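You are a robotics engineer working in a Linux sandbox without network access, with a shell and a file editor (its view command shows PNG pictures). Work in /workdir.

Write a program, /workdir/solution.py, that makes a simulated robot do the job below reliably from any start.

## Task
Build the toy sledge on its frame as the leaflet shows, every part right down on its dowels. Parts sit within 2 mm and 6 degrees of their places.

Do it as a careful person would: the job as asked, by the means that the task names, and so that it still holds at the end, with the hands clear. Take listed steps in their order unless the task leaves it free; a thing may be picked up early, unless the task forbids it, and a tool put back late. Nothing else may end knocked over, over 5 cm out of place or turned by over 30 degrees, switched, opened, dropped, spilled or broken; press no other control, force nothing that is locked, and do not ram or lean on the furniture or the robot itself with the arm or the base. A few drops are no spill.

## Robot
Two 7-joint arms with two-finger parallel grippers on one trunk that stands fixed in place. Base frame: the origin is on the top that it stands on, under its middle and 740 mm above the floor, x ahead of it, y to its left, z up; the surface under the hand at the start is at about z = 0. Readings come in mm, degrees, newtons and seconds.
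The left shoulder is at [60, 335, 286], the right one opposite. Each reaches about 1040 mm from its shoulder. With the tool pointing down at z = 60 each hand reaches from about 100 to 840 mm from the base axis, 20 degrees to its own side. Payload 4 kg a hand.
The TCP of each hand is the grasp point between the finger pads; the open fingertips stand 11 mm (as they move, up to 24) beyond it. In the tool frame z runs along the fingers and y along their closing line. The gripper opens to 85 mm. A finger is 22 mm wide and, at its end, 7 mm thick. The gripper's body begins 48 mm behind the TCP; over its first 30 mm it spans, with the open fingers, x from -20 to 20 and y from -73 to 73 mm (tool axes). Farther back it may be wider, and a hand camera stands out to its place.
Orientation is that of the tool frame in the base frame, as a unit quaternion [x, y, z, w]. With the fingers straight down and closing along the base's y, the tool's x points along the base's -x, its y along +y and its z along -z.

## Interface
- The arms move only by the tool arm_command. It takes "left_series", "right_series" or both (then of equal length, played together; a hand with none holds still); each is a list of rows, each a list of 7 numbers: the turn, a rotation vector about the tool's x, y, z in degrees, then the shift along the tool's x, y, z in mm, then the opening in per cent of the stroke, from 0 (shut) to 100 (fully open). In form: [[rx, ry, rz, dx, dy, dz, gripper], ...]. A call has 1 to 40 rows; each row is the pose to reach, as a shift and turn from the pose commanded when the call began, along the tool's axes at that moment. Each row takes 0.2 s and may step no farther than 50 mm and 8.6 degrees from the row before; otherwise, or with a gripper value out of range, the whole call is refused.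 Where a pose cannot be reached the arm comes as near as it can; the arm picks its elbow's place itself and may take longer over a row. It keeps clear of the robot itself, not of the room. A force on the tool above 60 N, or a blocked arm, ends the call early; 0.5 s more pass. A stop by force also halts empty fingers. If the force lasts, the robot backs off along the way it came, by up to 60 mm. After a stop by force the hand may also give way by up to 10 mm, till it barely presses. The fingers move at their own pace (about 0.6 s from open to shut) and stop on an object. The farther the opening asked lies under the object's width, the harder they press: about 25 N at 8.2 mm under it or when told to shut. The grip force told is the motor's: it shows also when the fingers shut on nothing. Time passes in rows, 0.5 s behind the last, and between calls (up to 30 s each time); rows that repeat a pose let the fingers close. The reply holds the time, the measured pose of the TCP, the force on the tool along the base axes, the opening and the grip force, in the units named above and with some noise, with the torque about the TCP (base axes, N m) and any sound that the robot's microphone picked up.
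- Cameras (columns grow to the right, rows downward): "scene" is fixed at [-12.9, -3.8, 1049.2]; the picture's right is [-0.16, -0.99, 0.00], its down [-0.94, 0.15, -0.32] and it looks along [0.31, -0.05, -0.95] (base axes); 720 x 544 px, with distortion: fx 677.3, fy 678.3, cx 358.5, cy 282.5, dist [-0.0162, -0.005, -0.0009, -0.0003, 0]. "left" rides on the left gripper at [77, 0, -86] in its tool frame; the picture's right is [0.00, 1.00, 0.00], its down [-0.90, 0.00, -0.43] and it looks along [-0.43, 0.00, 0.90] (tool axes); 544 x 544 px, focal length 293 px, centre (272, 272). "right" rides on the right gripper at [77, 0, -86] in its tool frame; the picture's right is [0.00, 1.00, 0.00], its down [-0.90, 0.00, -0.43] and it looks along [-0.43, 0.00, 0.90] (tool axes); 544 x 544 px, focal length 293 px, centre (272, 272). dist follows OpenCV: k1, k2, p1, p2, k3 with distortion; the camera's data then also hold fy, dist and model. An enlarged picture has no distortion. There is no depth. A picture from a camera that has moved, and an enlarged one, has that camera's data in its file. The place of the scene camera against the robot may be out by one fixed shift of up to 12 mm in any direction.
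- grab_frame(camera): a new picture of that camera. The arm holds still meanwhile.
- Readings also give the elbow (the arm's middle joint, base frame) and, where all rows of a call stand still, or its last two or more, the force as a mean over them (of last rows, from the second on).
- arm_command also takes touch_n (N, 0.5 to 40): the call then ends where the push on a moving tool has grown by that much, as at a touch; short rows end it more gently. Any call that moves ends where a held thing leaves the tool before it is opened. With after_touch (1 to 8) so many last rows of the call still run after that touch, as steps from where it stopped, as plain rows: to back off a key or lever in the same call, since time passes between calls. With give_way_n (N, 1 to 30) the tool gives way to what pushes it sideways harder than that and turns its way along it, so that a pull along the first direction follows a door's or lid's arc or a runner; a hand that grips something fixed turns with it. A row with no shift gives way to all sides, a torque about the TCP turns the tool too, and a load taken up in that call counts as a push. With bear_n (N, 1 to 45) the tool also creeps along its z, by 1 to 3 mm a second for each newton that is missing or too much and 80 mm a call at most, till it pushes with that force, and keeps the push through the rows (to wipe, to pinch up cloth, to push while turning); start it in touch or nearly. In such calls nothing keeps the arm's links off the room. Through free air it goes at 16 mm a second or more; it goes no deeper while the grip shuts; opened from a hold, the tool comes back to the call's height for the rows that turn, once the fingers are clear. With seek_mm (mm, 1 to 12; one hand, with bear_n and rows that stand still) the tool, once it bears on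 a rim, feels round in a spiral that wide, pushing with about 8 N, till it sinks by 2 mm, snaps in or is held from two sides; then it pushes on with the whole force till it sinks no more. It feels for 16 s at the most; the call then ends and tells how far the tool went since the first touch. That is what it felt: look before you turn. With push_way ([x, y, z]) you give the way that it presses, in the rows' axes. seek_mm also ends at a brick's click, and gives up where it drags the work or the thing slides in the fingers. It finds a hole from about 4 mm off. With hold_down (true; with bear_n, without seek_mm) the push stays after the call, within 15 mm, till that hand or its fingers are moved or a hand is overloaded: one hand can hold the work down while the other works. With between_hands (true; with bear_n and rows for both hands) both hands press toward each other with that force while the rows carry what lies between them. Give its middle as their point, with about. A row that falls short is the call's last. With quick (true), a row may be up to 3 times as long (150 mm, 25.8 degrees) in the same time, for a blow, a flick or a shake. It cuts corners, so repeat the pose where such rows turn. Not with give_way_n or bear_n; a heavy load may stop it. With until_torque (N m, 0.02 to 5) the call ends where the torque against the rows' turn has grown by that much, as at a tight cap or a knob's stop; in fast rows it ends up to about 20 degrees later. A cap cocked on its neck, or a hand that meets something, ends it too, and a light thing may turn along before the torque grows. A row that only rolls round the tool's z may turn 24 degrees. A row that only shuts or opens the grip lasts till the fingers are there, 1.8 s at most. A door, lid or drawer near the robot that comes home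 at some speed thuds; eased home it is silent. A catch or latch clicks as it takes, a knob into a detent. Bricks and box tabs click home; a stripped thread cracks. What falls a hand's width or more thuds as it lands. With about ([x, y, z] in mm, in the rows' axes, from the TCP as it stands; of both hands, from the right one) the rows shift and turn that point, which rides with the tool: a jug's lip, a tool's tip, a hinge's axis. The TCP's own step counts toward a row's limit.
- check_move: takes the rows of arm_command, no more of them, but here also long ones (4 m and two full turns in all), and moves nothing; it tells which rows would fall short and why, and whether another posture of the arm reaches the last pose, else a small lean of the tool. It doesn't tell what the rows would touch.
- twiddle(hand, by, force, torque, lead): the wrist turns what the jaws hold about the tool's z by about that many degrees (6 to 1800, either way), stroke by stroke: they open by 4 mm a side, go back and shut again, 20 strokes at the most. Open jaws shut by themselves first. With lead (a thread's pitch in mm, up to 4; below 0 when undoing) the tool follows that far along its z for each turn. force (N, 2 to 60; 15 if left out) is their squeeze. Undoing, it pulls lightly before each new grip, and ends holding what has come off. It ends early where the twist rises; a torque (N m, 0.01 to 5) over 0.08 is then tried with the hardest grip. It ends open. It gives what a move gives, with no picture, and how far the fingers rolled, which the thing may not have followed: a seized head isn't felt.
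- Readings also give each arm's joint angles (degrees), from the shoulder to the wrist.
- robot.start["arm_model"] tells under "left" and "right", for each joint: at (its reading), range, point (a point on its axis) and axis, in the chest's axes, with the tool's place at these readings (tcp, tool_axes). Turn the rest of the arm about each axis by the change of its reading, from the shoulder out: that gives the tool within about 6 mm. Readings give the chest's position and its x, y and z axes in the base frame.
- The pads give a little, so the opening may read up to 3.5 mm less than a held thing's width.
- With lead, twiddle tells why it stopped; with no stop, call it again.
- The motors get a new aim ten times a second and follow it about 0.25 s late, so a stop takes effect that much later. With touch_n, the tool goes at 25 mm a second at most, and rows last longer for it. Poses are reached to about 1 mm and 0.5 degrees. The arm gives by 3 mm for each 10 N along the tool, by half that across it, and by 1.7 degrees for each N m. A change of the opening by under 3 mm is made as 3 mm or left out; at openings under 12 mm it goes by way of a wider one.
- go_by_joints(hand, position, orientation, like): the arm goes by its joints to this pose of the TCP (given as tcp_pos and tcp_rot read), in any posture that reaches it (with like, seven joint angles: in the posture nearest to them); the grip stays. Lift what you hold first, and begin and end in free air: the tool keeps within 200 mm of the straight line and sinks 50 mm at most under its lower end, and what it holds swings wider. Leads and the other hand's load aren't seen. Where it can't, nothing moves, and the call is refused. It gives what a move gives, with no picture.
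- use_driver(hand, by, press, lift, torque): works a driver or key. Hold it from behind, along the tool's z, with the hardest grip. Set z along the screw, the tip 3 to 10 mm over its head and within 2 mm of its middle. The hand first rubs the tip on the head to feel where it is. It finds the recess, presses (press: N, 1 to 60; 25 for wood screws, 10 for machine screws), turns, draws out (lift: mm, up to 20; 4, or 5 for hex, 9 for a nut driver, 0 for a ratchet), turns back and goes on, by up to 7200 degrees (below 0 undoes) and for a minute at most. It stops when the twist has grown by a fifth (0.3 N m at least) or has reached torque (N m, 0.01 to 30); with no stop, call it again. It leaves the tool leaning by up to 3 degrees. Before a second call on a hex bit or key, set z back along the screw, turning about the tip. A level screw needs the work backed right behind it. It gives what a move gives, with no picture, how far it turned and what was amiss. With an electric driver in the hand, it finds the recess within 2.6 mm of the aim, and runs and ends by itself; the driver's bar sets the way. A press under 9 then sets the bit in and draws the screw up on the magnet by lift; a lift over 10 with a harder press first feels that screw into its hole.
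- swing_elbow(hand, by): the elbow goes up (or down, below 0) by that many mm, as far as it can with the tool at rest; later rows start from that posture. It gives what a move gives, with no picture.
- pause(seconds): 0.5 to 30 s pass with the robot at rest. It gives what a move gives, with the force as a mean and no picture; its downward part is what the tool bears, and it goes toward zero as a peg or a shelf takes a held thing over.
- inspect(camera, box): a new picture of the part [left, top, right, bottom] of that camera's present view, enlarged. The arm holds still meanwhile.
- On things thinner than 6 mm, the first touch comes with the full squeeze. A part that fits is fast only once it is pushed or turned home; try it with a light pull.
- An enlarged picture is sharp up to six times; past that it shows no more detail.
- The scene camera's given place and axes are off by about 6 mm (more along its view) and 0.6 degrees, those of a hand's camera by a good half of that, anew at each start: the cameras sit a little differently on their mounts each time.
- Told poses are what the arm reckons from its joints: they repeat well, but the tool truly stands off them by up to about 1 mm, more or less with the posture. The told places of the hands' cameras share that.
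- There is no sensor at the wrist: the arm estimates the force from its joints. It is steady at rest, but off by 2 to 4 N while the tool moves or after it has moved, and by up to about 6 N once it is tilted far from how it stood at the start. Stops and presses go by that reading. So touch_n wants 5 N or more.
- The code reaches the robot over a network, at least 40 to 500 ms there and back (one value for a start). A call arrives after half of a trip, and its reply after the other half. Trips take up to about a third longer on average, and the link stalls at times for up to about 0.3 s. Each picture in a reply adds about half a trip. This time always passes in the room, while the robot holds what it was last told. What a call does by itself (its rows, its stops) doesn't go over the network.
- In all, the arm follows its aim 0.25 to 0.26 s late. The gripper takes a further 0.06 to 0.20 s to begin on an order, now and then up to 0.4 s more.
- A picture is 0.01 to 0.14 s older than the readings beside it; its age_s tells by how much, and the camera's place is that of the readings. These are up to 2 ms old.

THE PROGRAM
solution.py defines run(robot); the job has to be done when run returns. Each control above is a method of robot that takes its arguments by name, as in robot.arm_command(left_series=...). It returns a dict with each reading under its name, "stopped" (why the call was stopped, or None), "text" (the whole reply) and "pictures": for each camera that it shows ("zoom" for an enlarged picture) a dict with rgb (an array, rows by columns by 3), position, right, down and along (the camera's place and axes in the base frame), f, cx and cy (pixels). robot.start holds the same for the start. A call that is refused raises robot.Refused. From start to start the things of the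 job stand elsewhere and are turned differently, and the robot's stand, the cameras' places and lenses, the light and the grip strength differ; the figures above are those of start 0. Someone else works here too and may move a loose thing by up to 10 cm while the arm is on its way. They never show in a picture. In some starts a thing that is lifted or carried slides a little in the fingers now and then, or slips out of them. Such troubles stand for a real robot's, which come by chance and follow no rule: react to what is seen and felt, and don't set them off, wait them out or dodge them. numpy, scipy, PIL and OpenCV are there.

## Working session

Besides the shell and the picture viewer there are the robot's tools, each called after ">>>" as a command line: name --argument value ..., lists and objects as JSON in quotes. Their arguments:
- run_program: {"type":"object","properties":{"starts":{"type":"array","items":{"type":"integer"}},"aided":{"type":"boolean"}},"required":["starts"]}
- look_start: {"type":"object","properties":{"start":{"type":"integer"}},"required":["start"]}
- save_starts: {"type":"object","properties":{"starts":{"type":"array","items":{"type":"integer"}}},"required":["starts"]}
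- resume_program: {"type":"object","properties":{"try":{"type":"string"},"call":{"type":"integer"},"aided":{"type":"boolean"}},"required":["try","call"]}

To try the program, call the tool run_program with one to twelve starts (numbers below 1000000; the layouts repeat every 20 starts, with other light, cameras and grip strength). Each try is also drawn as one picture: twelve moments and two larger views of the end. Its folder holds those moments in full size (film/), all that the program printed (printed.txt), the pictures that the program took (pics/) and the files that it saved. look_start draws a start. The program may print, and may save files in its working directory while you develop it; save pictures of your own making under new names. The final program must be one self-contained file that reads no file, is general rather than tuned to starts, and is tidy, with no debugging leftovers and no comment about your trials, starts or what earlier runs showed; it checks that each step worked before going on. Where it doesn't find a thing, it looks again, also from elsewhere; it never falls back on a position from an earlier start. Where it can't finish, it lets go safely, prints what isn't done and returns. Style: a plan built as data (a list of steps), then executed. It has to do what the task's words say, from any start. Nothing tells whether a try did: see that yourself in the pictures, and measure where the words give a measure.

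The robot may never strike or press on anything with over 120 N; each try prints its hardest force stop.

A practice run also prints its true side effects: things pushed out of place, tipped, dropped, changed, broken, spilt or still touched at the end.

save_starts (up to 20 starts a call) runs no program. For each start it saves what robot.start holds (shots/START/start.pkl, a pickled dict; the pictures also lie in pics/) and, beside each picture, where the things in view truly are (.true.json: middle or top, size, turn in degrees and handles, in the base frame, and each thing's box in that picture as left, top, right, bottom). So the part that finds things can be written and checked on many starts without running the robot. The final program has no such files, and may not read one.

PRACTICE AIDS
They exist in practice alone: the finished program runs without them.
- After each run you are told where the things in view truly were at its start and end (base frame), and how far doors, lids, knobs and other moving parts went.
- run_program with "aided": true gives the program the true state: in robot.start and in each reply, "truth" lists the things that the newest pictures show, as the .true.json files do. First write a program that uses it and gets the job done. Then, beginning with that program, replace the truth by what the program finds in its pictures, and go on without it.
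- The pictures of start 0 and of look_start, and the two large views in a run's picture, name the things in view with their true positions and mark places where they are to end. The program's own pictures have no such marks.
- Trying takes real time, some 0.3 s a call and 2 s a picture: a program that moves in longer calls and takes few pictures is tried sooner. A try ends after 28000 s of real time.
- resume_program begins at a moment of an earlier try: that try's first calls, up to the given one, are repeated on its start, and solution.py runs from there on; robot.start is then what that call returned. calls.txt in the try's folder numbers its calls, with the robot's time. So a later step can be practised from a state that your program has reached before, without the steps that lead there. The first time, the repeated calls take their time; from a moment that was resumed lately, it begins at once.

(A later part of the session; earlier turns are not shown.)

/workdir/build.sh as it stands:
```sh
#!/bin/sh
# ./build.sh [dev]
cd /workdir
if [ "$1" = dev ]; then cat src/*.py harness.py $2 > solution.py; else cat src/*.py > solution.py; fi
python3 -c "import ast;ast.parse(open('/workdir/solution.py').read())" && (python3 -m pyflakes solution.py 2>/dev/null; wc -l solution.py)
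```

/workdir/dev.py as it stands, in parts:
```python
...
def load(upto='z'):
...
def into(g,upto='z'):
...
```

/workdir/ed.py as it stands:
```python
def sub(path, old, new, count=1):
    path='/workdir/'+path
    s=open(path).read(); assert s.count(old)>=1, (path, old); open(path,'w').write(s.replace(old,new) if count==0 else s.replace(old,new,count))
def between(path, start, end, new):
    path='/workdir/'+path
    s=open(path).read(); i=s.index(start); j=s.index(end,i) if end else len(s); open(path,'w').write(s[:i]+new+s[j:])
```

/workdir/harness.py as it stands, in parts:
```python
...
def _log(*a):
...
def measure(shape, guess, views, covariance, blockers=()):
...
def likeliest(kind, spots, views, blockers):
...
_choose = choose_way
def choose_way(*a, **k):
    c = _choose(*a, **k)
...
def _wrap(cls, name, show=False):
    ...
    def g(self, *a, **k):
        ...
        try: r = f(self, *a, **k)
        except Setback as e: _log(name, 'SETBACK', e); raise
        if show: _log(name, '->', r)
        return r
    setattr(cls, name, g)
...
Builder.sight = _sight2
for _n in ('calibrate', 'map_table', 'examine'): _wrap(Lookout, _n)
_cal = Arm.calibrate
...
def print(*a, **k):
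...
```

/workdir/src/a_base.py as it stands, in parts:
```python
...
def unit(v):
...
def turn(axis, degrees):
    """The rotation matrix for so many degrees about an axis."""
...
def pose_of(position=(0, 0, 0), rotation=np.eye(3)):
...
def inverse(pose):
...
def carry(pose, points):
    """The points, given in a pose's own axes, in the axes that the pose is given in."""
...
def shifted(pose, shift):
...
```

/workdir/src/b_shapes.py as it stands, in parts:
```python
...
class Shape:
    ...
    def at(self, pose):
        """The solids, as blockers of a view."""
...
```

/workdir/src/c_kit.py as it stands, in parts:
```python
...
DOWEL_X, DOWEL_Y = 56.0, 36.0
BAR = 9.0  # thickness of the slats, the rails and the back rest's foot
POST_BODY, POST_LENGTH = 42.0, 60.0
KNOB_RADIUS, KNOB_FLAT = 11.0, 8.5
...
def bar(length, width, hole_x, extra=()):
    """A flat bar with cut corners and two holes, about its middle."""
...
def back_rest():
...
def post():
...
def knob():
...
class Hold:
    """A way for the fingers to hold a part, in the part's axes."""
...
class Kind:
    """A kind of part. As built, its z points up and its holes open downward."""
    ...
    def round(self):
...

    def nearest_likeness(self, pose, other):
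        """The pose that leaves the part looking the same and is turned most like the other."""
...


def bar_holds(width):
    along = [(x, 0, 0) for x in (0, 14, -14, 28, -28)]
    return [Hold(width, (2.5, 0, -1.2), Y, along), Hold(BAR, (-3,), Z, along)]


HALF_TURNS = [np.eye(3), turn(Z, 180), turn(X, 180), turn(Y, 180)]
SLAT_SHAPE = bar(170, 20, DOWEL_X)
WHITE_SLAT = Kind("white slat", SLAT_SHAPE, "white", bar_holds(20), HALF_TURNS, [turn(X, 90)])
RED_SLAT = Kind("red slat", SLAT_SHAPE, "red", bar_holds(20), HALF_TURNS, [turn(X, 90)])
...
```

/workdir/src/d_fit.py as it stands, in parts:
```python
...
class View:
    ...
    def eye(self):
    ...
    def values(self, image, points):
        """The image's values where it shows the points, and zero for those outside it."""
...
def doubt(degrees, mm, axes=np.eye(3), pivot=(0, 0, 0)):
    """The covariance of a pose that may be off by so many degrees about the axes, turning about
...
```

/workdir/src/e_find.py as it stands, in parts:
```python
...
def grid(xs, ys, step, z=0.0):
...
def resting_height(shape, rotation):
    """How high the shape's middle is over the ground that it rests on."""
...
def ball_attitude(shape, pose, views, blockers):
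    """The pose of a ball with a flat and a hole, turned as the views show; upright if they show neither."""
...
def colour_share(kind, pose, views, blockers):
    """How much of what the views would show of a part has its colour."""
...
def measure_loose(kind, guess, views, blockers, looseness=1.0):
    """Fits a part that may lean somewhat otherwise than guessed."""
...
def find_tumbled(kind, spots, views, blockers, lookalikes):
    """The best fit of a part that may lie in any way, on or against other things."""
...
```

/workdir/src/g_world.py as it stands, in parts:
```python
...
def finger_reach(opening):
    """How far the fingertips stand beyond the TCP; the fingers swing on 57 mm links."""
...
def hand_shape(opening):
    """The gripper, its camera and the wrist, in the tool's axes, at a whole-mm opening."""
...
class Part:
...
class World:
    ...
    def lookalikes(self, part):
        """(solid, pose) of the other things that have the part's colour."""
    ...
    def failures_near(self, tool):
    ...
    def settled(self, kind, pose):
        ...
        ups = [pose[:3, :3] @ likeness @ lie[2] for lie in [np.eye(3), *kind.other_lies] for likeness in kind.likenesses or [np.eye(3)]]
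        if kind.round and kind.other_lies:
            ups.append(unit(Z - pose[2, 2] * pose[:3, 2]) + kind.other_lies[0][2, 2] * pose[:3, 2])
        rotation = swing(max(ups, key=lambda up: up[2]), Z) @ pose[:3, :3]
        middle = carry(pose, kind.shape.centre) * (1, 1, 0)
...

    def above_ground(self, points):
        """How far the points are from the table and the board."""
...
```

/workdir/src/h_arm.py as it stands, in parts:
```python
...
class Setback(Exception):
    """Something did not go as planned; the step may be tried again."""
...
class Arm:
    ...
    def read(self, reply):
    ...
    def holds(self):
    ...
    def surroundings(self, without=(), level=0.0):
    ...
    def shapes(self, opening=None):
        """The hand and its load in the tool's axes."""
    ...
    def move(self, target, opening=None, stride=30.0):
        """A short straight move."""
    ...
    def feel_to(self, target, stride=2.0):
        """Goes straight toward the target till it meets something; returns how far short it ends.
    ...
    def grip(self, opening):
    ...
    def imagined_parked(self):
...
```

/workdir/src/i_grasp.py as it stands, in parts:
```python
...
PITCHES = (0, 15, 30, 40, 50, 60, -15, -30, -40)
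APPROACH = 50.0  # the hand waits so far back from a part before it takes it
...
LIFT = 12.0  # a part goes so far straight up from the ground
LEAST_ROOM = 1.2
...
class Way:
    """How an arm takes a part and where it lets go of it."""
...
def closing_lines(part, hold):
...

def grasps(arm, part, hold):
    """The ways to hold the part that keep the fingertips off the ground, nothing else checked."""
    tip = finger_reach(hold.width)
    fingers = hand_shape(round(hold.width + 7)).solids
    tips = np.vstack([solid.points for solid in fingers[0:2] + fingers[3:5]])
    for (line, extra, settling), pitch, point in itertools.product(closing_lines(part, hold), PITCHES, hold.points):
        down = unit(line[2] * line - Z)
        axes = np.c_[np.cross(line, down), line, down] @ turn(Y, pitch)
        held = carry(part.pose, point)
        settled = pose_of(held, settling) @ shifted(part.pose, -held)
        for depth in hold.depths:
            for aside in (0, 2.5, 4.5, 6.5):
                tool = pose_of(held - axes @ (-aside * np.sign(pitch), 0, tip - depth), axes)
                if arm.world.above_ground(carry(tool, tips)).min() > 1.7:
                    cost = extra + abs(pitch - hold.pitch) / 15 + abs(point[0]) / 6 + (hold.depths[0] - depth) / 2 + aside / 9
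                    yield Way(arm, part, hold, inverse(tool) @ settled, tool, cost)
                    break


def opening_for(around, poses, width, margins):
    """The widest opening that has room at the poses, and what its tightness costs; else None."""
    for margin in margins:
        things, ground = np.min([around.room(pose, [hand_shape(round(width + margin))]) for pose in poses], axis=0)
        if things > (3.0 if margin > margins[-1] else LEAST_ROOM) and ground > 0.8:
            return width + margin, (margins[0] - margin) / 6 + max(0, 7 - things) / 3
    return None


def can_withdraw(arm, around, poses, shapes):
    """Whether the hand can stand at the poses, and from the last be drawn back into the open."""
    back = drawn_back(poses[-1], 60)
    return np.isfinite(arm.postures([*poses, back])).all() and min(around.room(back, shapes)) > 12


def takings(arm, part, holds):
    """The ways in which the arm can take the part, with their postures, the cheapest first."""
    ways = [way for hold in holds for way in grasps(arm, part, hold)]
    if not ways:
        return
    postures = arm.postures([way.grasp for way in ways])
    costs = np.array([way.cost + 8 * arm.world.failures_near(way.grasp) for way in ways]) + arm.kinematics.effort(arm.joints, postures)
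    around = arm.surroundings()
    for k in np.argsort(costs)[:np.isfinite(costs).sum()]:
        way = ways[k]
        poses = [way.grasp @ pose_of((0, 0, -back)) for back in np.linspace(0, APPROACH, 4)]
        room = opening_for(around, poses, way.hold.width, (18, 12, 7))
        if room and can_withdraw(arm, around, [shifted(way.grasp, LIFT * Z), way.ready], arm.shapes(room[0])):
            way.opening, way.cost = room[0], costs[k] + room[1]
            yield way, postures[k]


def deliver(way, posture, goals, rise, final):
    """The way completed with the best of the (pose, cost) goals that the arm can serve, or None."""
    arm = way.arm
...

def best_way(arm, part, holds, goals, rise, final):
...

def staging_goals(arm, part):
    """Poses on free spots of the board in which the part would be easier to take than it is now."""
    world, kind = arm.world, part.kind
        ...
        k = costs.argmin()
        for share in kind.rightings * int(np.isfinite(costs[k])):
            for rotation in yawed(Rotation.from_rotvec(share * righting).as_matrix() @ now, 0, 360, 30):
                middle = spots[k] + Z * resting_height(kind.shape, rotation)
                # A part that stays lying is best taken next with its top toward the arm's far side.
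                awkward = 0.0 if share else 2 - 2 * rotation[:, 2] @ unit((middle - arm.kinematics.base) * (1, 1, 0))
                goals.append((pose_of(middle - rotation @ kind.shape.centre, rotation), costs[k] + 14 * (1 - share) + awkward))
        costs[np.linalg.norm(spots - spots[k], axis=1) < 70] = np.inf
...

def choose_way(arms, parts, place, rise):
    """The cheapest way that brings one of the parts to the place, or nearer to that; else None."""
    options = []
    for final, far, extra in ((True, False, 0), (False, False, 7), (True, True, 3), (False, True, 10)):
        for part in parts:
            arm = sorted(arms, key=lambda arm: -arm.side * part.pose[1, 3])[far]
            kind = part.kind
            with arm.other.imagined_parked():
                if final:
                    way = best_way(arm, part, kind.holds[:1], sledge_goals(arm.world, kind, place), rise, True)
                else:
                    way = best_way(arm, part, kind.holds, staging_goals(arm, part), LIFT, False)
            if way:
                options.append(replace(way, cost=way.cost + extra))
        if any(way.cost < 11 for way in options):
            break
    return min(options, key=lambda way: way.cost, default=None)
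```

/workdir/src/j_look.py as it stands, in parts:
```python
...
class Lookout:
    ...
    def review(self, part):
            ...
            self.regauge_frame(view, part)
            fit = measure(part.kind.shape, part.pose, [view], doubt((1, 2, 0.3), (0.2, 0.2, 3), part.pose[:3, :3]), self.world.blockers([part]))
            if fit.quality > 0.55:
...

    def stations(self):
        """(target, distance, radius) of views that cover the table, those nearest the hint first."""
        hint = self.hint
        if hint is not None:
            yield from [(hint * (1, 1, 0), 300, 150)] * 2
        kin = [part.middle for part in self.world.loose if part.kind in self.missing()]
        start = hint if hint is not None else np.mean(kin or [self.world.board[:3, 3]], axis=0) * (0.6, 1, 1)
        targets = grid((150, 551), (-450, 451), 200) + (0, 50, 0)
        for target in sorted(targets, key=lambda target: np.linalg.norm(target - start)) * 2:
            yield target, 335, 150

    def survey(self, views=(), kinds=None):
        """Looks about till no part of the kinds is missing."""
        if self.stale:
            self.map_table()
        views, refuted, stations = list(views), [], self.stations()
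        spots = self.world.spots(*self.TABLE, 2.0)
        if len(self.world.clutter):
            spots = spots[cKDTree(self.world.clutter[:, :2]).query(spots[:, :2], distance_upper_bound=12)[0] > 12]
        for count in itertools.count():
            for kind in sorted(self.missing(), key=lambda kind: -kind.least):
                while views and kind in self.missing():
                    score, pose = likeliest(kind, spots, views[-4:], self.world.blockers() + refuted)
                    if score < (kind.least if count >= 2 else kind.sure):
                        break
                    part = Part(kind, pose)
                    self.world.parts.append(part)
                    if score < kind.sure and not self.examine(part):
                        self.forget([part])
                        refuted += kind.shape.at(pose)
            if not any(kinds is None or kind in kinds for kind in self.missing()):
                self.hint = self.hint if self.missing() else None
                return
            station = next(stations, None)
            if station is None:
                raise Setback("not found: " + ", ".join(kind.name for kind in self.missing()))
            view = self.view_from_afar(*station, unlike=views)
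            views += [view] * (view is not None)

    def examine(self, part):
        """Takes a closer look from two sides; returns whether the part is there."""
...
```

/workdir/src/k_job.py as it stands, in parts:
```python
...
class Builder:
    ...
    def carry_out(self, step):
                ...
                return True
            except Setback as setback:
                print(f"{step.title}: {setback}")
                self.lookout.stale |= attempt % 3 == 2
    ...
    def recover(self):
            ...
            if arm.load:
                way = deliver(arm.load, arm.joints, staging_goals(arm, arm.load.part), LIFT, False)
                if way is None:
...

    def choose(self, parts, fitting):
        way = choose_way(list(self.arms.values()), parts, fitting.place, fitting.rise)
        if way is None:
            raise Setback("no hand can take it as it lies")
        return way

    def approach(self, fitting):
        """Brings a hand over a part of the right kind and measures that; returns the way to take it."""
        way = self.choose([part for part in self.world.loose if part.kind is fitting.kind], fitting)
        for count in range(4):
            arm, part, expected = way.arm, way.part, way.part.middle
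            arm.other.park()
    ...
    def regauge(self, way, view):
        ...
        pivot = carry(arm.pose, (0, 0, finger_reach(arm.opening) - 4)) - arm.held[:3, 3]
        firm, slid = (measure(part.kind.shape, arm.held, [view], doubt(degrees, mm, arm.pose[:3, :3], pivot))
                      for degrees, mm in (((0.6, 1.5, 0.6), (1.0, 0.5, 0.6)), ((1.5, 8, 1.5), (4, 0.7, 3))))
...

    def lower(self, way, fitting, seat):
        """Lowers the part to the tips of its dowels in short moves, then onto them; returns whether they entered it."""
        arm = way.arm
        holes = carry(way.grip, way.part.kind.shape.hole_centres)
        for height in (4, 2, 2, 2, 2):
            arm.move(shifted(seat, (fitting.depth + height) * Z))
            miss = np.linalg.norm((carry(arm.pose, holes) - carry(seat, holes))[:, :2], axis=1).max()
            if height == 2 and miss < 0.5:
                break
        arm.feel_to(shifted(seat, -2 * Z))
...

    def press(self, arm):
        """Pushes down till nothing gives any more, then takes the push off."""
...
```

View /workdir/tmp/v.png

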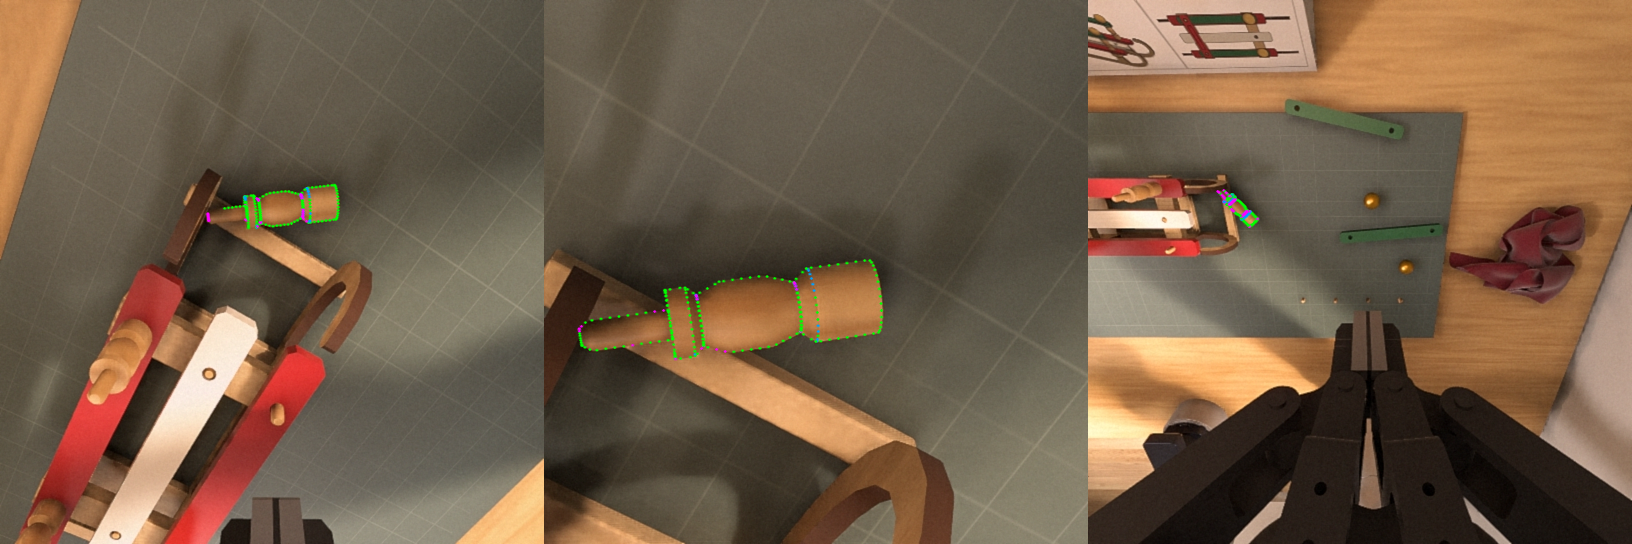

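```bash
cd /workdir; cat > /tmp/e2.py <<'E'
import sys; sys.path.insert(0,'/workdir')
from ed import *
between('src/j_look.py','    def stations(self):',None,'''    def stations(self):
        """(target, distance, number of views of it just before) that cover the table, the hint first."""
        def from_sides(target, distance, count):
            return [(target, distance, before) for before in range(count)]

        world, hint = self.world, self.hint
        kin = [part.middle for part in world.loose if part.kind in self.missing()]
        start = hint if hint is not None else np.mean(kin or [world.board[:3, 3]], axis=0) * (0.6, 1, 1)
        table = sorted(grid((150, 551), (-400, 501), 200), key=lambda target: np.linalg.norm(target - start))
        stations = from_sides(np.r_[hint[:2], 25], 290, 3) if hint is not None else []
        stations += [(target, 335, 0) for target in table] + from_sides(world.frame[:3, 3], 260, 4)
        return stations + [station for target in table for station in from_sides(target, 335, 2)]

    def survey(self, views=(), kinds=None):
        """Looks about till no part of the kinds is missing."""
        def is_done():
            return not any(kinds is None or kind in kinds for kind in self.missing())

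        if self.stale:
            self.map_table()
        views, refuted = list(views), []
        self.note_resting(views, refuted, False)
        for count, (target, distance, before) in enumerate(self.stations()):
            if is_done():
                break
            view = self.view_from_afar(target, distance, 150, views)
            if view is not None:
                views.append(view)
                self.note_resting(views[-4:], refuted, count > 0)
                if before:
                    self.note_tumbled(views[-1 - before:], target)
        if not is_done():
            raise Setback("not found: " + ", ".join(kind.name for kind in self.missing()))
        self.hint = self.hint if self.missing() else None

    def note_resting(self, views, refuted, doubtful_too):
        """Notes the missing parts that the views show on the table or the board."""
        world = self.world
        spots = world.spots(*self.TABLE, 2.0)
        if len(world.clutter):
            spots = spots[cKDTree(world.clutter[:, :2]).query(spots[:, :2], distance_upper_bound=12)[0] > 12]
        for kind in sorted(self.missing(), key=lambda kind: -kind.least):
            while views and kind in self.missing():
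                score, pose = likeliest(kind, spots, views, world.blockers() + refuted)
                if score < (kind.least if doubtful_too else kind.sure):
                    break
                if score >= kind.sure and self.hint is None:
                    world.parts.append(Part(kind, pose))
                elif not self.confirm(Part(kind, pose)):
                    refuted += kind.shape.at(pose)

    def note_tumbled(self, views, target):
        """Notes the missing parts that the views show near the target, lying in any way."""
        spots = np.vstack([self.world.spots(target, 120, 5.0) + height * Z for height in range(5, 135, 6)])
        for kind in self.missing():
            part, blockers = Part(kind, np.eye(4)), self.world.blockers()
            fit = find_tumbled(kind, spots, views, blockers, self.world.lookalikes(part))
            if fit.quality > 0.4 and colour_share(kind, fit.pose, views, blockers) > 0.45:
                self.confirm(Part(kind, fit.pose))

    def confirm(self, part):
        """Notes a part if a closer look from two sides shows it; returns whether it does."""
        self.forget([part])
        self.world.parts.append(part)
        views = []
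        for _ in range(2):
            view = self.view_from_afar(part.middle, 220, part.kind.shape.radius + 25, views, [part])
            views += [view] * (view is not None)
        if views and self.pinpoint(part, views):
            return True
        self.forget([part])
        return False

    def pinpoint(self, part, views):
        """Measures a loose part in close views; returns whether it is there."""
        kind, world = part.kind, self.world
        blockers, reach = world.blockers([part]), 18 + 0.4 * kind.shape.radius
        score, found = likeliest(kind, world.spots(part.middle, reach, 1.2), views, blockers)
        resting = score > kind.least + 0.04
        guesses = [part.pose] + ([kind.nearest_likeness(found, part.pose)] if resting else [])
        fit = max((measure_loose(kind, guess, views, blockers) for guess in guesses), key=lambda fit: fit.merit)
        if kind.ball:
            fit = measure_loose(kind, ball_attitude(kind.shape, fit.pose, views, blockers), views, blockers)
        level = world.settled(kind, fit.pose)
        settled = measure(kind.shape, level, views, doubt((0.2, 0.2, 1.5), (1, 1, 0.5), pivot=level[:3, :3] @ kind.shape.centre), blockers)
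        fit = settled if settled.merit > 0.9 * fit.merit else fit
        if fit.quality < 0.7 and not kind.ball:
            spots = np.vstack([grid((-reach, reach), (-reach, reach), 3.0, rise) for rise in range(-24, 25, 4)]) + part.middle
            tumbled = find_tumbled(kind, spots, views, blockers, world.lookalikes(part))
            fit = tumbled if tumbled.worth > 1.15 * fit.worth else fit
        if fit.quality < (0.3 if resting else 0.55) or colour_share(kind, fit.pose, views, blockers) < (0.2 if resting else 0.45):
            return False
        part.pose = fit.pose
        return True
''')
sub('src/j_look.py','doubt((1, 2, 0.3), (0.2, 0.2, 3), part.pose[:3, :3])','part.kind.doubt((1, 2, 0.3), (0.2, 0.2, 3), part.pose[:3, :3])')
sub('src/g_world.py','''        if kind.round and kind.other_lies:
            ups.append(unit(Z - pose[2, 2] * pose[:3, 2]) + kind.other_lies[0][2, 2] * pose[:3, 2])
''','''        if kind.ball and pose[2, 2] < 0.8:
            ups.append(Z)
        elif kind.round and kind.other_lies:
            ups.append(unit(Z - pose[2, 2] * pose[:3, 2]) + kind.other_lies[0][2, 2] * pose[:3, 2])
''')
sub('src/c_kit.py','''    def nearest_likeness(''','''    def doubt(self, degrees, mm, axes, pivot=(0, 0, 0)):
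        """A pose's covariance for a fit to the part's edges, which leaves a ball turned as it is."""
        return doubt(0.1 if self.ball else degrees, mm, axes, pivot)

    def nearest_likeness(''')
sub('src/k_job.py','[view], doubt(degrees, mm, arm.pose[:3, :3], pivot))','[view], part.kind.doubt(degrees, mm, arm.pose[:3, :3], pivot))')
# more holds, all depths
sub('src/c_kit.py','''def bar_holds(width):
    along = [(x, 0, 0) for x in (0, 14, -14, 28, -28)]
    return [Hold(width, (2.5, 0, -1.2), Y, along), Hold(BAR, (-3,), Z, along)]
''','''def bar_holds(length, width):
    middle = [(x, 0, 0) for x in (0, 14, -14, 28, -28)]
    ends = [(side * x, 0, 0) for x in np.linspace(42, length / 2 - 2, 4) for side in (-1, 1)]
    return [Hold(width, (2.5, 0, -1.2), Y, middle), Hold(width, (2.5, 0, -1.2), Y, ends), Hold(BAR, (0, -3), Z, middle + ends)]
''')
between('src/c_kit.py','WHITE_SLAT = Kind',None,'''WHITE_SLAT = Kind("white slat", SLAT_SHAPE, "white", bar_holds(170, 20), HALF_TURNS, [turn(X, 90)])
RED_SLAT = replace(WHITE_SLAT, name="red slat", colour="red")
RAIL = Kind("side rail", bar(140, 15, DOWEL_X), "green", bar_holds(140, 15), HALF_TURNS, [turn(X, 90)], least=0.2, sure=0.35)
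BACK_REST = Kind("back rest", back_rest(), "red",
                 [Hold(15, (2.5, 0, -1.2), Y, [(x, 0, 0) for x in (0, 12, -12)]),
                  Hold(15, (2.5, 0, -1.2), Y, [(x, 0, 0) for x in (28, -28, 42, -42)]),
                  Hold(52, (5, 3.5), X, [(0, 0, 13)]), Hold(6, (6, 2), Y, [(0, 0, 26)]),
                  Hold(BAR, (3, 0), Z, [(x, 0, 0) for x in (40, -40)])],
                 HALF_TURNS[:2], [turn(X, 98)], rightings=(1, 0))
POST = Kind("post", post(), "turned wood",
            [Hold(14.4, (9, 5.5, 3.5), None, [(0, 0, 27)], pitch=15, rolls=True),
             Hold(15, (9, 5.5, 3.5, 2), None, [(0, 0, z) for z in (40, 12, 2)], pitch=15, rolls=True),
             Hold(POST_LENGTH, (5.5, 3.5), Z, [(0, 0, 30)])],
            [], [turn(Y, 90.7)], rightings=(1, 0), least=0.1, sure=0.24, leans=(4, 4, 0.1), twists=(np.eye(3), turn(X, 180)))
KNOB = Kind("knob", knob(), "gold", [Hold(2 * KNOB_RADIUS, (5.5, 3.5, 2), pitch=15)], [],
            rightings=(1, 0.85, 0.7, 0.55, 0.4), leans=(0.1, 0.1, 0.1), twists=(np.eye(3),), ball=True)
''')
between('src/i_grasp.py','def grasps(arm','def opening_for','''def grasps(arm, part, hold):
    """The ways to hold the part that keep the fingertips off the ground, nothing else checked;
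    in lists of those that differ only in depth."""
    tip = finger_reach(hold.width)
    fingers = hand_shape(round(hold.width + 7)).solids
    tips = np.vstack([solid.points for solid in fingers[0:2] + fingers[3:5]])
    for (line, extra, settling), pitch, point in itertools.product(closing_lines(part, hold), PITCHES, hold.points):
        down = unit(line[2] * line - Z)
        axes = np.c_[np.cross(line, down), line, down] @ turn(Y, pitch)
        held = carry(part.pose, point)
        settled = pose_of(held, settling) @ shifted(part.pose, -held)
        cost = extra + abs(pitch - hold.pitch) / 15 + np.linalg.norm(np.subtract(point, part.kind.holds[0].points[0])) / 6
        ways = []
        for depth in hold.depths:
            for aside in (0, 2.5, 4.5, 6.5):
                tool = pose_of(held - axes @ (-aside * np.sign(pitch), 0, tip - depth), axes)
                if arm.world.above_ground(carry(tool, tips)).min() > 1.7:
                    ways.append(Way(arm, part, hold, inverse(tool) @ settled, tool, cost + (hold.depths[0] - depth) / 2 + aside / 9))
                    break
        if ways:
            yield ways


''')
between('src/i_grasp.py','def opening_for','def can_withdraw','''def opening_for(around, poses, width, margins):
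    """The widest opening that has room at the poses, and what its tightness costs; else None."""
    if around.room(poses[0], [hand_shape(round(width + margins[-1]))])[0] < LEAST_ROOM:
        return None
    for margin in margins:
        things, ground = np.min([around.room(pose, [hand_shape(round(width + margin))]) for pose in poses], axis=0)
        if things > (3.0 if margin > margins[-1] else LEAST_ROOM) and ground > 0.8:
            return width + margin, (margins[0] - margin) / 6 + max(0, 7 - things) / 3
    return None


''')
between('src/i_grasp.py','def takings','def deliver','''def takings(arm, part, holds):
    """The ways in which the arm can take the part, with their postures, the cheapest first."""
    groups = [ways for hold in holds for ways in grasps(arm, part, hold)]
    if not groups:
        return
    postures = arm.postures([ways[0].grasp for ways in groups])
    extras = arm.kinematics.effort(arm.joints, postures) + [8 * arm.world.failures_near(ways[0].grasp) for ways in groups]
    around = arm.surroundings()
    for k in np.argsort(extras + [ways[0].cost for ways in groups])[:np.isfinite(extras).sum()]:
        for way in groups[k]:
            poses = [way.grasp @ pose_of((0, 0, -back)) for back in np.linspace(0, APPROACH, 4)]
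            room = opening_for(around, poses, way.hold.width, (18, 12, 7))
            if room:
                if can_withdraw(arm, around, [shifted(way.grasp, LIFT * Z), way.ready], arm.shapes(room[0])):
                    yield replace(way, opening=room[0], cost=way.cost + extras[k] + room[1]), postures[k]
                break


''')
sub('src/i_grasp.py','''def staging_goals(arm, part):
    """Poses on free spots of the board in which the part would be easier to take than it is now."""''','''def staging_goals(arm, part, rightings, drops=(0,)):
    """Poses on free spots of the board, or so many mm over them, with the part turned upright by these shares."""''')
sub('src/i_grasp.py','for share in kind.rightings * int(np.isfinite(costs[k])):','for share, drop in itertools.product(rightings * int(np.isfinite(costs[k])), drops):')
sub('src/i_grasp.py','middle = spots[k] + Z * resting_height(kind.shape, rotation)','middle = spots[k] + Z * (resting_height(kind.shape, rotation) + drop)')
sub('src/i_grasp.py','costs[k] + 14 * (1 - share) + awkward))','costs[k] + 14 * (1 - share) + awkward + 3 * drop))')
sub('src/i_grasp.py','staging_goals(arm, part), LIFT, False)','staging_goals(arm, part, kind.rightings), LIFT, False)')
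between('src/i_grasp.py','def choose_way',None,'''def choose_way(arms, parts, place, rise):
    """The cheapest way that brings one of the parts to the place, or nearer to that; else None."""
    options = []
    for purpose, far, extra in (("fit", False, 0), ("turn", False, 7), ("fit", True, 3), ("turn", True, 10), ("free", False, 0), ("free", True, 0)):
        if any(way.cost < 11 or purpose == "free" for way in options):
            break
        for part in parts:
            arm, kind = sorted(arms, key=lambda arm: -arm.side * part.pose[1, 3])[far], part.kind
            with arm.other.imagined_parked():
                if purpose == "fit":
                    way = best_way(arm, part, kind.holds[:1], sledge_goals(arm.world, kind, place), rise, True)
                else:
                    goals = staging_goals(arm, part, kind.rightings) if purpose == "turn" else staging_goals(arm, part, (1, 0), (0, 4, 8))
                    way = best_way(arm, part, kind.holds, goals, LIFT, False)
            if way:
                options.append(replace(way, cost=way.cost + extra))
    return min(options, key=lambda way: way.cost, default=None)
''')
sub('src/k_job.py','staging_goals(arm, arm.load.part), LIFT, False)','staging_goals(arm, arm.load.part, (1, 0), (0, 4, 8)), LIFT, False)')
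between('src/k_job.py','    def lower(self','    def press(self','''    def lower(self, way, fitting, seat):
        """Lowers the part to the tips of its dowels, then onto them; returns whether they entered it."""
        arm = way.arm
        for height in (4, 2.5):
            arm.move(shifted(seat, (fitting.depth + height) * Z))
        arm.feel_to(shifted(seat, -2 * Z))
        return arm.pose[2, 3] - seat[2, 3] < fitting.depth - 3

''')
sub('src/k_job.py','''            except Setback as setback:
                print(f"{step.title}: {setback}")''','''            except Exception as setback:
                print(f"{step.title}: {setback}")''')
between('src/k_job.py','    def choose(self','    def approach','''    def choose(self, parts, fitting):
        """The way to take one of the parts. If there seems to be none, it looks at them more closely."""
        arms = list(self.arms.values())
        way = choose_way(arms, parts, fitting.place, fitting.rise)
        if way is None:
            way = choose_way(arms, [part for part in parts if self.lookout.confirm(part)], fitting.place, fitting.rise)
        if way is None:
            raise Setback("no hand can take it as it lies")
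        return way

''')
sub('harness.py',"'map_table', 'examine')","'map_table', 'confirm', 'note_tumbled')")
sub('harness.py','''        except Setback as e: _log(name, 'SETBACK', e); raise
''','''        except Setback as e: _log(name, 'SETBACK', e); raise
        except Exception: _log(traceback.format_exc(limit=-4)); raise
''')
E
python3 /tmp/e2.py; ./build.sh dev; cat t11.py; cat truth.py
```

```text
2242 solution.py
import dev,sys; dev.into(globals()); exec(open('truth.py').read())
def place(x,y,z,yaw=0): return pose_of((x,y,z),turn(Z,yaw))
STEPS=[(WHITE_SLAT,place(0,0,4.5),9),(RED_SLAT,place(0,36,4.5),20),(RED_SLAT,place(0,-36,4.5),20)]+[(POST,place(x,y,9),11) for x,y in((-56,36),(-56,-36),(56,36),(56,-36))]+[(RAIL,place(0,y,55.5),18) for y in(36,-36)]+[(BACK_REST,place(-56,0,64.5,90),9)]+[(KNOB,place(56,y,68.5),9) for y in(36,-36)]
def desc(T):
    lean=angle_between(T[:3,2],-Z); return '%d/%d'%(heading(-T[:3,0]) if lean<80 else heading(-T[:3,2]),lean*np.sign(T[2,0]))
for s in map(int,sys.argv[1:]):
    w,st=true_world(s); r=Fake(st); arms=[Arm(r,n,w) for n in('left','right')]; arms[0].other,arms[1].other=arms[1],arms[0]
    out=[]; t00=time.time()
    for kind,pl,eng in STEPS:
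      for tries in range(3):
        best=choose_way(arms,[p for p in w.loose if p.kind is kind],pl,eng+HOVER)
        if not best: out.append(kind.name[:2]+':NONE'); break
        part,way=best; arm=way.arm; note=''
        try:
            arm.other.park()
            arm.travel(way.ready,way.opening,[way.grasp]); arm.move(way.grasp,way.hold.width); arm.load=(part,way.grip); arm.move(shifted(way.grasp,30*Z))
            T=way.goal@inverse(way.grip); arm.travel(shifted(T,(eng+HOVER)*Z),then=[T]); arm.move(T,way.release); arm.load=None
            part.pose=way.goal
            if way.final: part.place=inverse(w.frame)@way.goal
            arm.move(T@pose_of((0,0,-APPROACH)))
        except Setback as e: note='!'+str(e)[-22:]; arm.load=None; part.pose=way.goal; part.place=pl; T=way.goal@inverse(way.grip)
        if note or way.cost>7 or not way.final: out.append('%s%s:%s%.0f %s>%s%s'%(kind.name[:2],'' if way.final else '(relay)',arm.name[0],way.cost,desc(way.grasp),desc(T),note))
        if part.place is not None: break
    print(s,' | '.join(out),'rows',r.rows,'gbj',r.gbj,'%.0fs'%(time.time()-t00),flush=True)
"""dev helper: true worlds for the 20 layouts"""
import json,pickle
def truth_of(s):
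    T={}
    for c in('left','right','scene'):
        for t in json.load(open(f'/workdir/shots/{s%20}/pics/000_{c}.true.json'))['things']: T[t['name'],tuple(t.get('centre',()))]=t
    return list(T.values())
TIPS={2:186,6:-109,7:178,10:188}
def true_world(s):
    tr=truth_of(s); w=World(); T={t['name']:t for t in tr}
    b=T['sledge kit board']['centre']; w.board=pose_of([b[0],b[1],9],turn(Z,-90)); w.frame=w.board@FRAME_ON_BOARD
    l=T['sledge leaflet']; w.leaflet=pose_of([l['centre'][0]-96,l['centre'][1],0],turn(Z,l['yaw']+90))
    st=pickle.load(open(f'/workdir/shots/{s%20}/start.pkl','rb')); p=st['pictures']['scene']; v=View(p,told(p))
    slats=[t for t in tr if t['name']=='deck slat']
    white=max(slats,key=lambda t: max(v.values(v.shades[...,2],np.array([t['centre']])+np.outer(np.arange(-12,13,3),turn(Z,t['yaw'])@Y)).max(),0))
    K={'deck slat':RED_SLAT,'side rail':RAIL,'back rest':BACK_REST,'turned post':POST,'glitter knob':KNOB}
    for t in tr:
        if t['name'] not in K: continue
        k=WHITE_SLAT if t is white else K[t['name']]; c=np.array(t['centre'],float); R=turn(Z,t['yaw'])
        if k is POST and t['tilt']>45: R=turn(Z,TIPS[s%20])@turn(Y,90.7); c[2]=7.3
        elif t['tilt']>3:
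            opts=[R@turn(ax,sg*t['tilt']) for ax in (X,Y) for sg in(1,-1)]
            R=max(opts,key=lambda r: w.above_ground(carry(pose_of(c-r@k.shape.centre,r),k.shape.cloud)).min())
        elif k is not POST or 1: c[2]=(9 if c[2]-k.shape.centre[2]+k.shape.corners[:,2].min()>4.5 else 0)+resting_height(k.shape,R)
        w.parts.append(Part(k,pose_of(c-R@k.shape.centre,R)))
    return w,st
class Fake:
    class Refused(Exception): pass
    def __init__(self,st):
        self.start=st; self.state={k:v for k,v in st.items() if k.startswith(('left_','right_'))}; self.rows=0; self.gbj=0
        self.kin={n:Kinematics(st['arm_model'][n],np.array(st['chest position'])) for n in('left','right')}
    def put(self,n,pose,j):
        self.state.update({n+'_tcp_pos':pose[:3,3].copy(),n+'_tcp_rot':Rotation.from_matrix(pose[:3,:3]).as_quat(),n+'_joint angles':j})
    def arm_command(self,**kw):
        for n in('left','right'):
            if n+'_series' in kw:
                P=pose_of(self.state[n+'_tcp_pos'],Rotation.from_quat(self.state[n+'_tcp_rot']).as_matrix()); j=np.array([self.state[n+'_joint angles']],float)
                for r in kw[n+'_series']:
                    T=P@pose_of(r[3:6],Rotation.from_rotvec(r[:3],degrees=True).as_matrix()); j,ok=self.kin[n].follow(T[None],j); self.rows+=1
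                self.put(n,T,j[0]); self.state[n+'_gripper_width']=r[6]*.85
        return dict(self.state,stopped=None)
    def go_by_joints(self,hand,position,orientation,like):
        self.gbj+=1; self.put(hand,pose_of(position,Rotation.from_quat(orientation).as_matrix()),np.array(like)); return dict(self.state,stopped=None)
def debug_travel():
    orig=Arm.travel
    def travel(self,target,opening=None,then=()):
        try: return orig(self,target,opening,then)
        except Setback:
            shapes = self.shapes(max(self.opening, opening or 0)); around = self.surroundings()
            onward = [pose for a, b in zip([target, *then], then) for pose in between(a, b)]
            print('  travel fail',self.name,self.aim[:3,3],'->',target[:3,3],self.joints)
            for level in self.TRANSIT_LEVELS:
                leave, arrive = self.raised(self.aim, level, shapes), self.raised(target, level, shapes)
                up, down = between(self.aim, leave, 30), between(arrive, target, 30)
                first, last = self.rehearse(up, self.joints), self.postures([arrive])[0]
                if first is None or np.isnan(last[0]): print('   ',level,'ik',first,last); continue
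                across = self.way_between(first, last, leave, arrive)
                print('   ',level,len(up),len(across),len(down),np.array([min(around.room(p,shapes)) for p in [self.aim]+up+across+down]).round().astype(int),self.is_clear([self.aim] + up + across + down, around, shapes),self.rehearse(across + down + onward, first) is not None,self.rehearse(down + onward, last) is not None)
            raise
    Arm.travel=travel
```

```bash
cd /workdir; python3 - <<'E'
from ed import *
sub('t11.py','part,way=best;','way=best; part=way.part;')
sub('t11.py','arm.load=(part,way.grip)','arm.load=way')
E
(timeout 550 python3 t11.py 2 6 3 > tmp/a.txt 2>&1 &  timeout 550 python3 t11.py 7 10 14 > tmp/b.txt 2>&1; wait); cat tmp/a.txt tmp/b.txt | cut -c1-600
```

```text
2 re:r9 123/0>90/0 | re(relay):l12 146/0>146/0 | re(relay):l12 146/-14>145/-14 | re(relay):l13 146/-14>145/-14 | po(relay):r35 -173/-29>-23/-29 | po:r11 156/-29>135/60 rows 630 gbj 1 97s
6 wh:l10 27/29>90/29 | re:l12 90/0>90/0 | re(relay):l15 95/-14>154/-14 | re(relay):l14 154/-29>154/-29 | re(relay):l14 154/-29>154/-29 | po(relay):l44 61/31>71/28 | po:l12 71/-14>-149/75 rows 546 gbj 3 160s
3 re:NONE | re:NONE | si:r7 -92/-29>-90/-29 rows 387 gbj 1 75s
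7 re(relay):l11 90/0>90/0 | re(relay):l12 90/0>90/0 | re(relay):l12 90/0>90/0 | po:r8 -105/-29>-44/-29 | po:l15 177/14>29/-75 rows 544 gbj 0 123s
10 re(relay):l12 171/0>171/0 | re(relay):l12 171/0>171/0 | re(relay):l12 171/0>171/0 | re(relay):l12 171/0>171/0 | re(relay):l12 171/0>171/0 | re(relay):l12 171/0>171/0 | po:l14 -171/14>30/-75 rows 498 gbj 0 185s
14 re(relay):l11 90/0>90/0 | re(relay):l10 90/0>90/0 | re(relay):l10 90/0>90/0 | re(relay):l10 90/0>90/0 | re(relay):l10 90/0>90/0 | re(relay):l10 90/0>90/0 | po:r11 60/-39>156/-39 | si:r8 87/-29>-90/-29 rows 585 gbj 1 152s
```

```bash
cd /workdir; cat > t26.py <<'E'
import dev,sys; dev.into(globals()); exec(open('truth.py').read())
w,st=true_world(10); r=Fake(st); arms=[Arm(r,n,w) for n in('left','right')]; arms[0].other,arms[1].other=arms[1],arms[0]
p=[p for p in w.parts if p.kind is WHITE_SLAT][0]; p.place=pose_of((0,0,4.5)); p.pose=w.frame@p.place
p=[p for p in w.parts if p.kind is RED_SLAT][0]; arm=arms[0]
goals=sledge_goals(w,RED_SLAT,pose_of((0,36,4.5)))
with arm.other.imagined_parked():
  for way,post in itertools.islice(takings(arm,p,RED_SLAT.holds[:1]),6):
    around=arm.surroundings([p]); T=goals[0][0]@inverse(way.grip)
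    print(way.cost,way.grip[:3,3],[np.round(around.room(T,[hand_shape(20+m)]),1) for m in (12,7,4)], deliver(way,post,goals,26,True) is not None)
E
python3 t26.py; grep " way red" runs/011_start[45]/dev.txt | cut -c1-160
```

```text
5.687626282196437 [ 6.5   0.   21.81] [array([-1.1, 50.8]), array([-1. , 50.4]), array([ 0.5, 50.3])] False
5.740481849584999 [ 6.5   0.   21.81] [array([-0.1, 50.8]), array([-0.5, 50.4]), array([ 0.5, 50.3])] False
5.767886072261514 [ 6.5   0.   21.81] [array([-1.1, 50.7]), array([-1. , 50.4]), array([ 0.5, 50.2])] False
5.878562170171051 [ 6.5   0.   21.81] [array([-0.6, 50.7]), array([-0.6, 50.4]), array([ 0.5, 50.2])] False
6.233904887669915 [-6.5   0.   21.81] [array([-1.1, 50.6]), array([-1. , 50.2]), array([ 0.5, 50. ])] False
6.791627275426879 [-6.5   0.   21.81] [array([-1.1, 50.2]), array([-1. , 49.8]), array([ 0.5, 49.7])] False
runs/011_start4/dev.txt: 177.8 c59   way red slat [424.  196.   13.5] left final cost 4.5 95/0 > 90/0 open 38 27 grip [ 0.    0.   24.31]
runs/011_start4/dev.txt: 197.0 c63   way red slat [423.2 196.9  13.2] left final cost 4.2 95/0 > 90/0 open 38 27 grip [ 0.   -0.   24.31]
runs/011_start4/dev.txt: 241.3 c83   way red slat [290.  248.   13.5] left final cost 10.2 78/-14 > -90/-15 open 38 27 grip [ 0.    0.   25.51]
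runs/011_start4/dev.txt: 260.6 c87   way red slat [290.1 248.4  14. ] left final cost 9.8 79/-15 > -90/-15 open 38 27 grip [ 0.    0.   25.51]
runs/011_start4/dev.txt: 378.7 c148  way red slat [325.2 238.6  13.7] left final cost 6.3 179/0 > 90/0 open 38 32 grip [-0.   -0.   25.51]
runs/011_start4/dev.txt: 384.8 c152  way red slat [323.8 237.3  13.1] left final cost 6.8 179/0 > 90/0 open 38 27 grip [ 0.   -0.   24.31]
runs/011_start5/dev.txt: 207.7 c70   way red slat [394.  334.   13.5] left final cost 5.3 -91/0 > -89/0 open 38 27 grip [ 0.    0.   24.31]
runs/011_start5/dev.txt: 230.8 c74   way red slat [395.7 335.1  14.1] left final cost 5.1 -90/0 > -89/0 open 38 27 grip [ 0.    0.   24.31]
runs/011_start5/dev.txt: 267.9 c92   way red slat [278.  336.   13.5] right final cost 14.6 88/-14 > -89/-14 open 38 27 grip [ 0.   -0.   25.51]
runs/011_start5/dev.txt: 309.7 c98   way red slat [279.7 335.4  13. ] right final cost 12.4 90/-15 > -89/-14 open 38 27 grip [-0.    0.   25.51]
```

```bash
cd /workdir; cat > /tmp/e3.py <<'E'
import sys; sys.path.insert(0,'/workdir')
from ed import *
sub('src/i_grasp.py',''', nothing else checked;
    in lists of those that differ only in depth."""''',''', nothing else checked."""''')
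sub('src/i_grasp.py','''        ways = []
        for depth in hold.depths:''','''        for depth in hold.depths:''')
sub('src/i_grasp.py','''                    ways.append(Way(arm, part, hold, inverse(tool) @ settled, tool, cost + (hold.depths[0] - depth) / 2 + aside / 9))
                    break
        if ways:
            yield ways
''','''                    yield Way(arm, part, hold, inverse(tool) @ settled, tool, cost + (hold.depths[0] - depth) / 2 + aside / 9)
                    break
''')
between('src/i_grasp.py','def takings','def deliver','''def takings(arm, part, holds):
    """The ways in which the arm can take the part, with their postures, the cheapest first."""
    ways = [way for hold in holds for way in grasps(arm, part, hold)]
    if not ways:
        return
    postures = arm.postures([way.grasp for way in ways])
    costs = np.array([way.cost + 8 * arm.world.failures_near(way.grasp) for way in ways]) + arm.kinematics.effort(arm.joints, postures)
    around = arm.surroundings()
    for k in np.argsort(costs)[:np.isfinite(costs).sum()]:
        way = ways[k]
        poses = [way.grasp @ pose_of((0, 0, -back)) for back in np.linspace(0, APPROACH, 4)]
        room = opening_for(around, poses, way.hold.width, (18, 12, 7))
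        if room and can_withdraw(arm, around, [shifted(way.grasp, LIFT * Z), way.ready], arm.shapes(room[0])):
            yield replace(way, opening=room[0], cost=costs[k] + room[1]), postures[k]


''')
E
python3 /tmp/e3.py; (timeout 550 python3 t11.py 2 6 3 > tmp/a.txt 2>&1 &  timeout 550 python3 t11.py 7 10 14 > tmp/b.txt 2>&1; wait); cat tmp/a.txt tmp/b.txt | cut -c1-600
```

```text
2 re:r8 123/6>90/0 | po(relay):r35 -173/-29>-23/-29 | po:r11 156/-14>150/75 rows 589 gbj 0 112s
6 wh:l10 27/29>90/29 | re:l8 90/0>90/0 | re:l10 95/-14>-90/-14 | po(relay):l44 64/40>71/38 | po:l13 71/-14>-149/75 rows 585 gbj 1 130s
3 re:r9 -89/0>-89/0!arm found no clear way | si:r7 -92/-29>-90/-29 rows 415 gbj 1 76s
7 re:r8 -54/-8>-90/0 | po:r8 -105/-29>-44/-29 | po:l15 177/14>29/-75 rows 520 gbj 0 85s
10 re:r14 90/-14>-90/-14 | po:l15 -171/14>30/-75 rows 517 gbj 0 101s
14 re:l8 109/0>90/0 | po:r11 60/-39>156/-39 | si:r8 87/-29>-90/-29 rows 585 gbj 1 102s
```

```bash
cd /workdir; ./build.sh dev
```

```text
2236 solution.py
```

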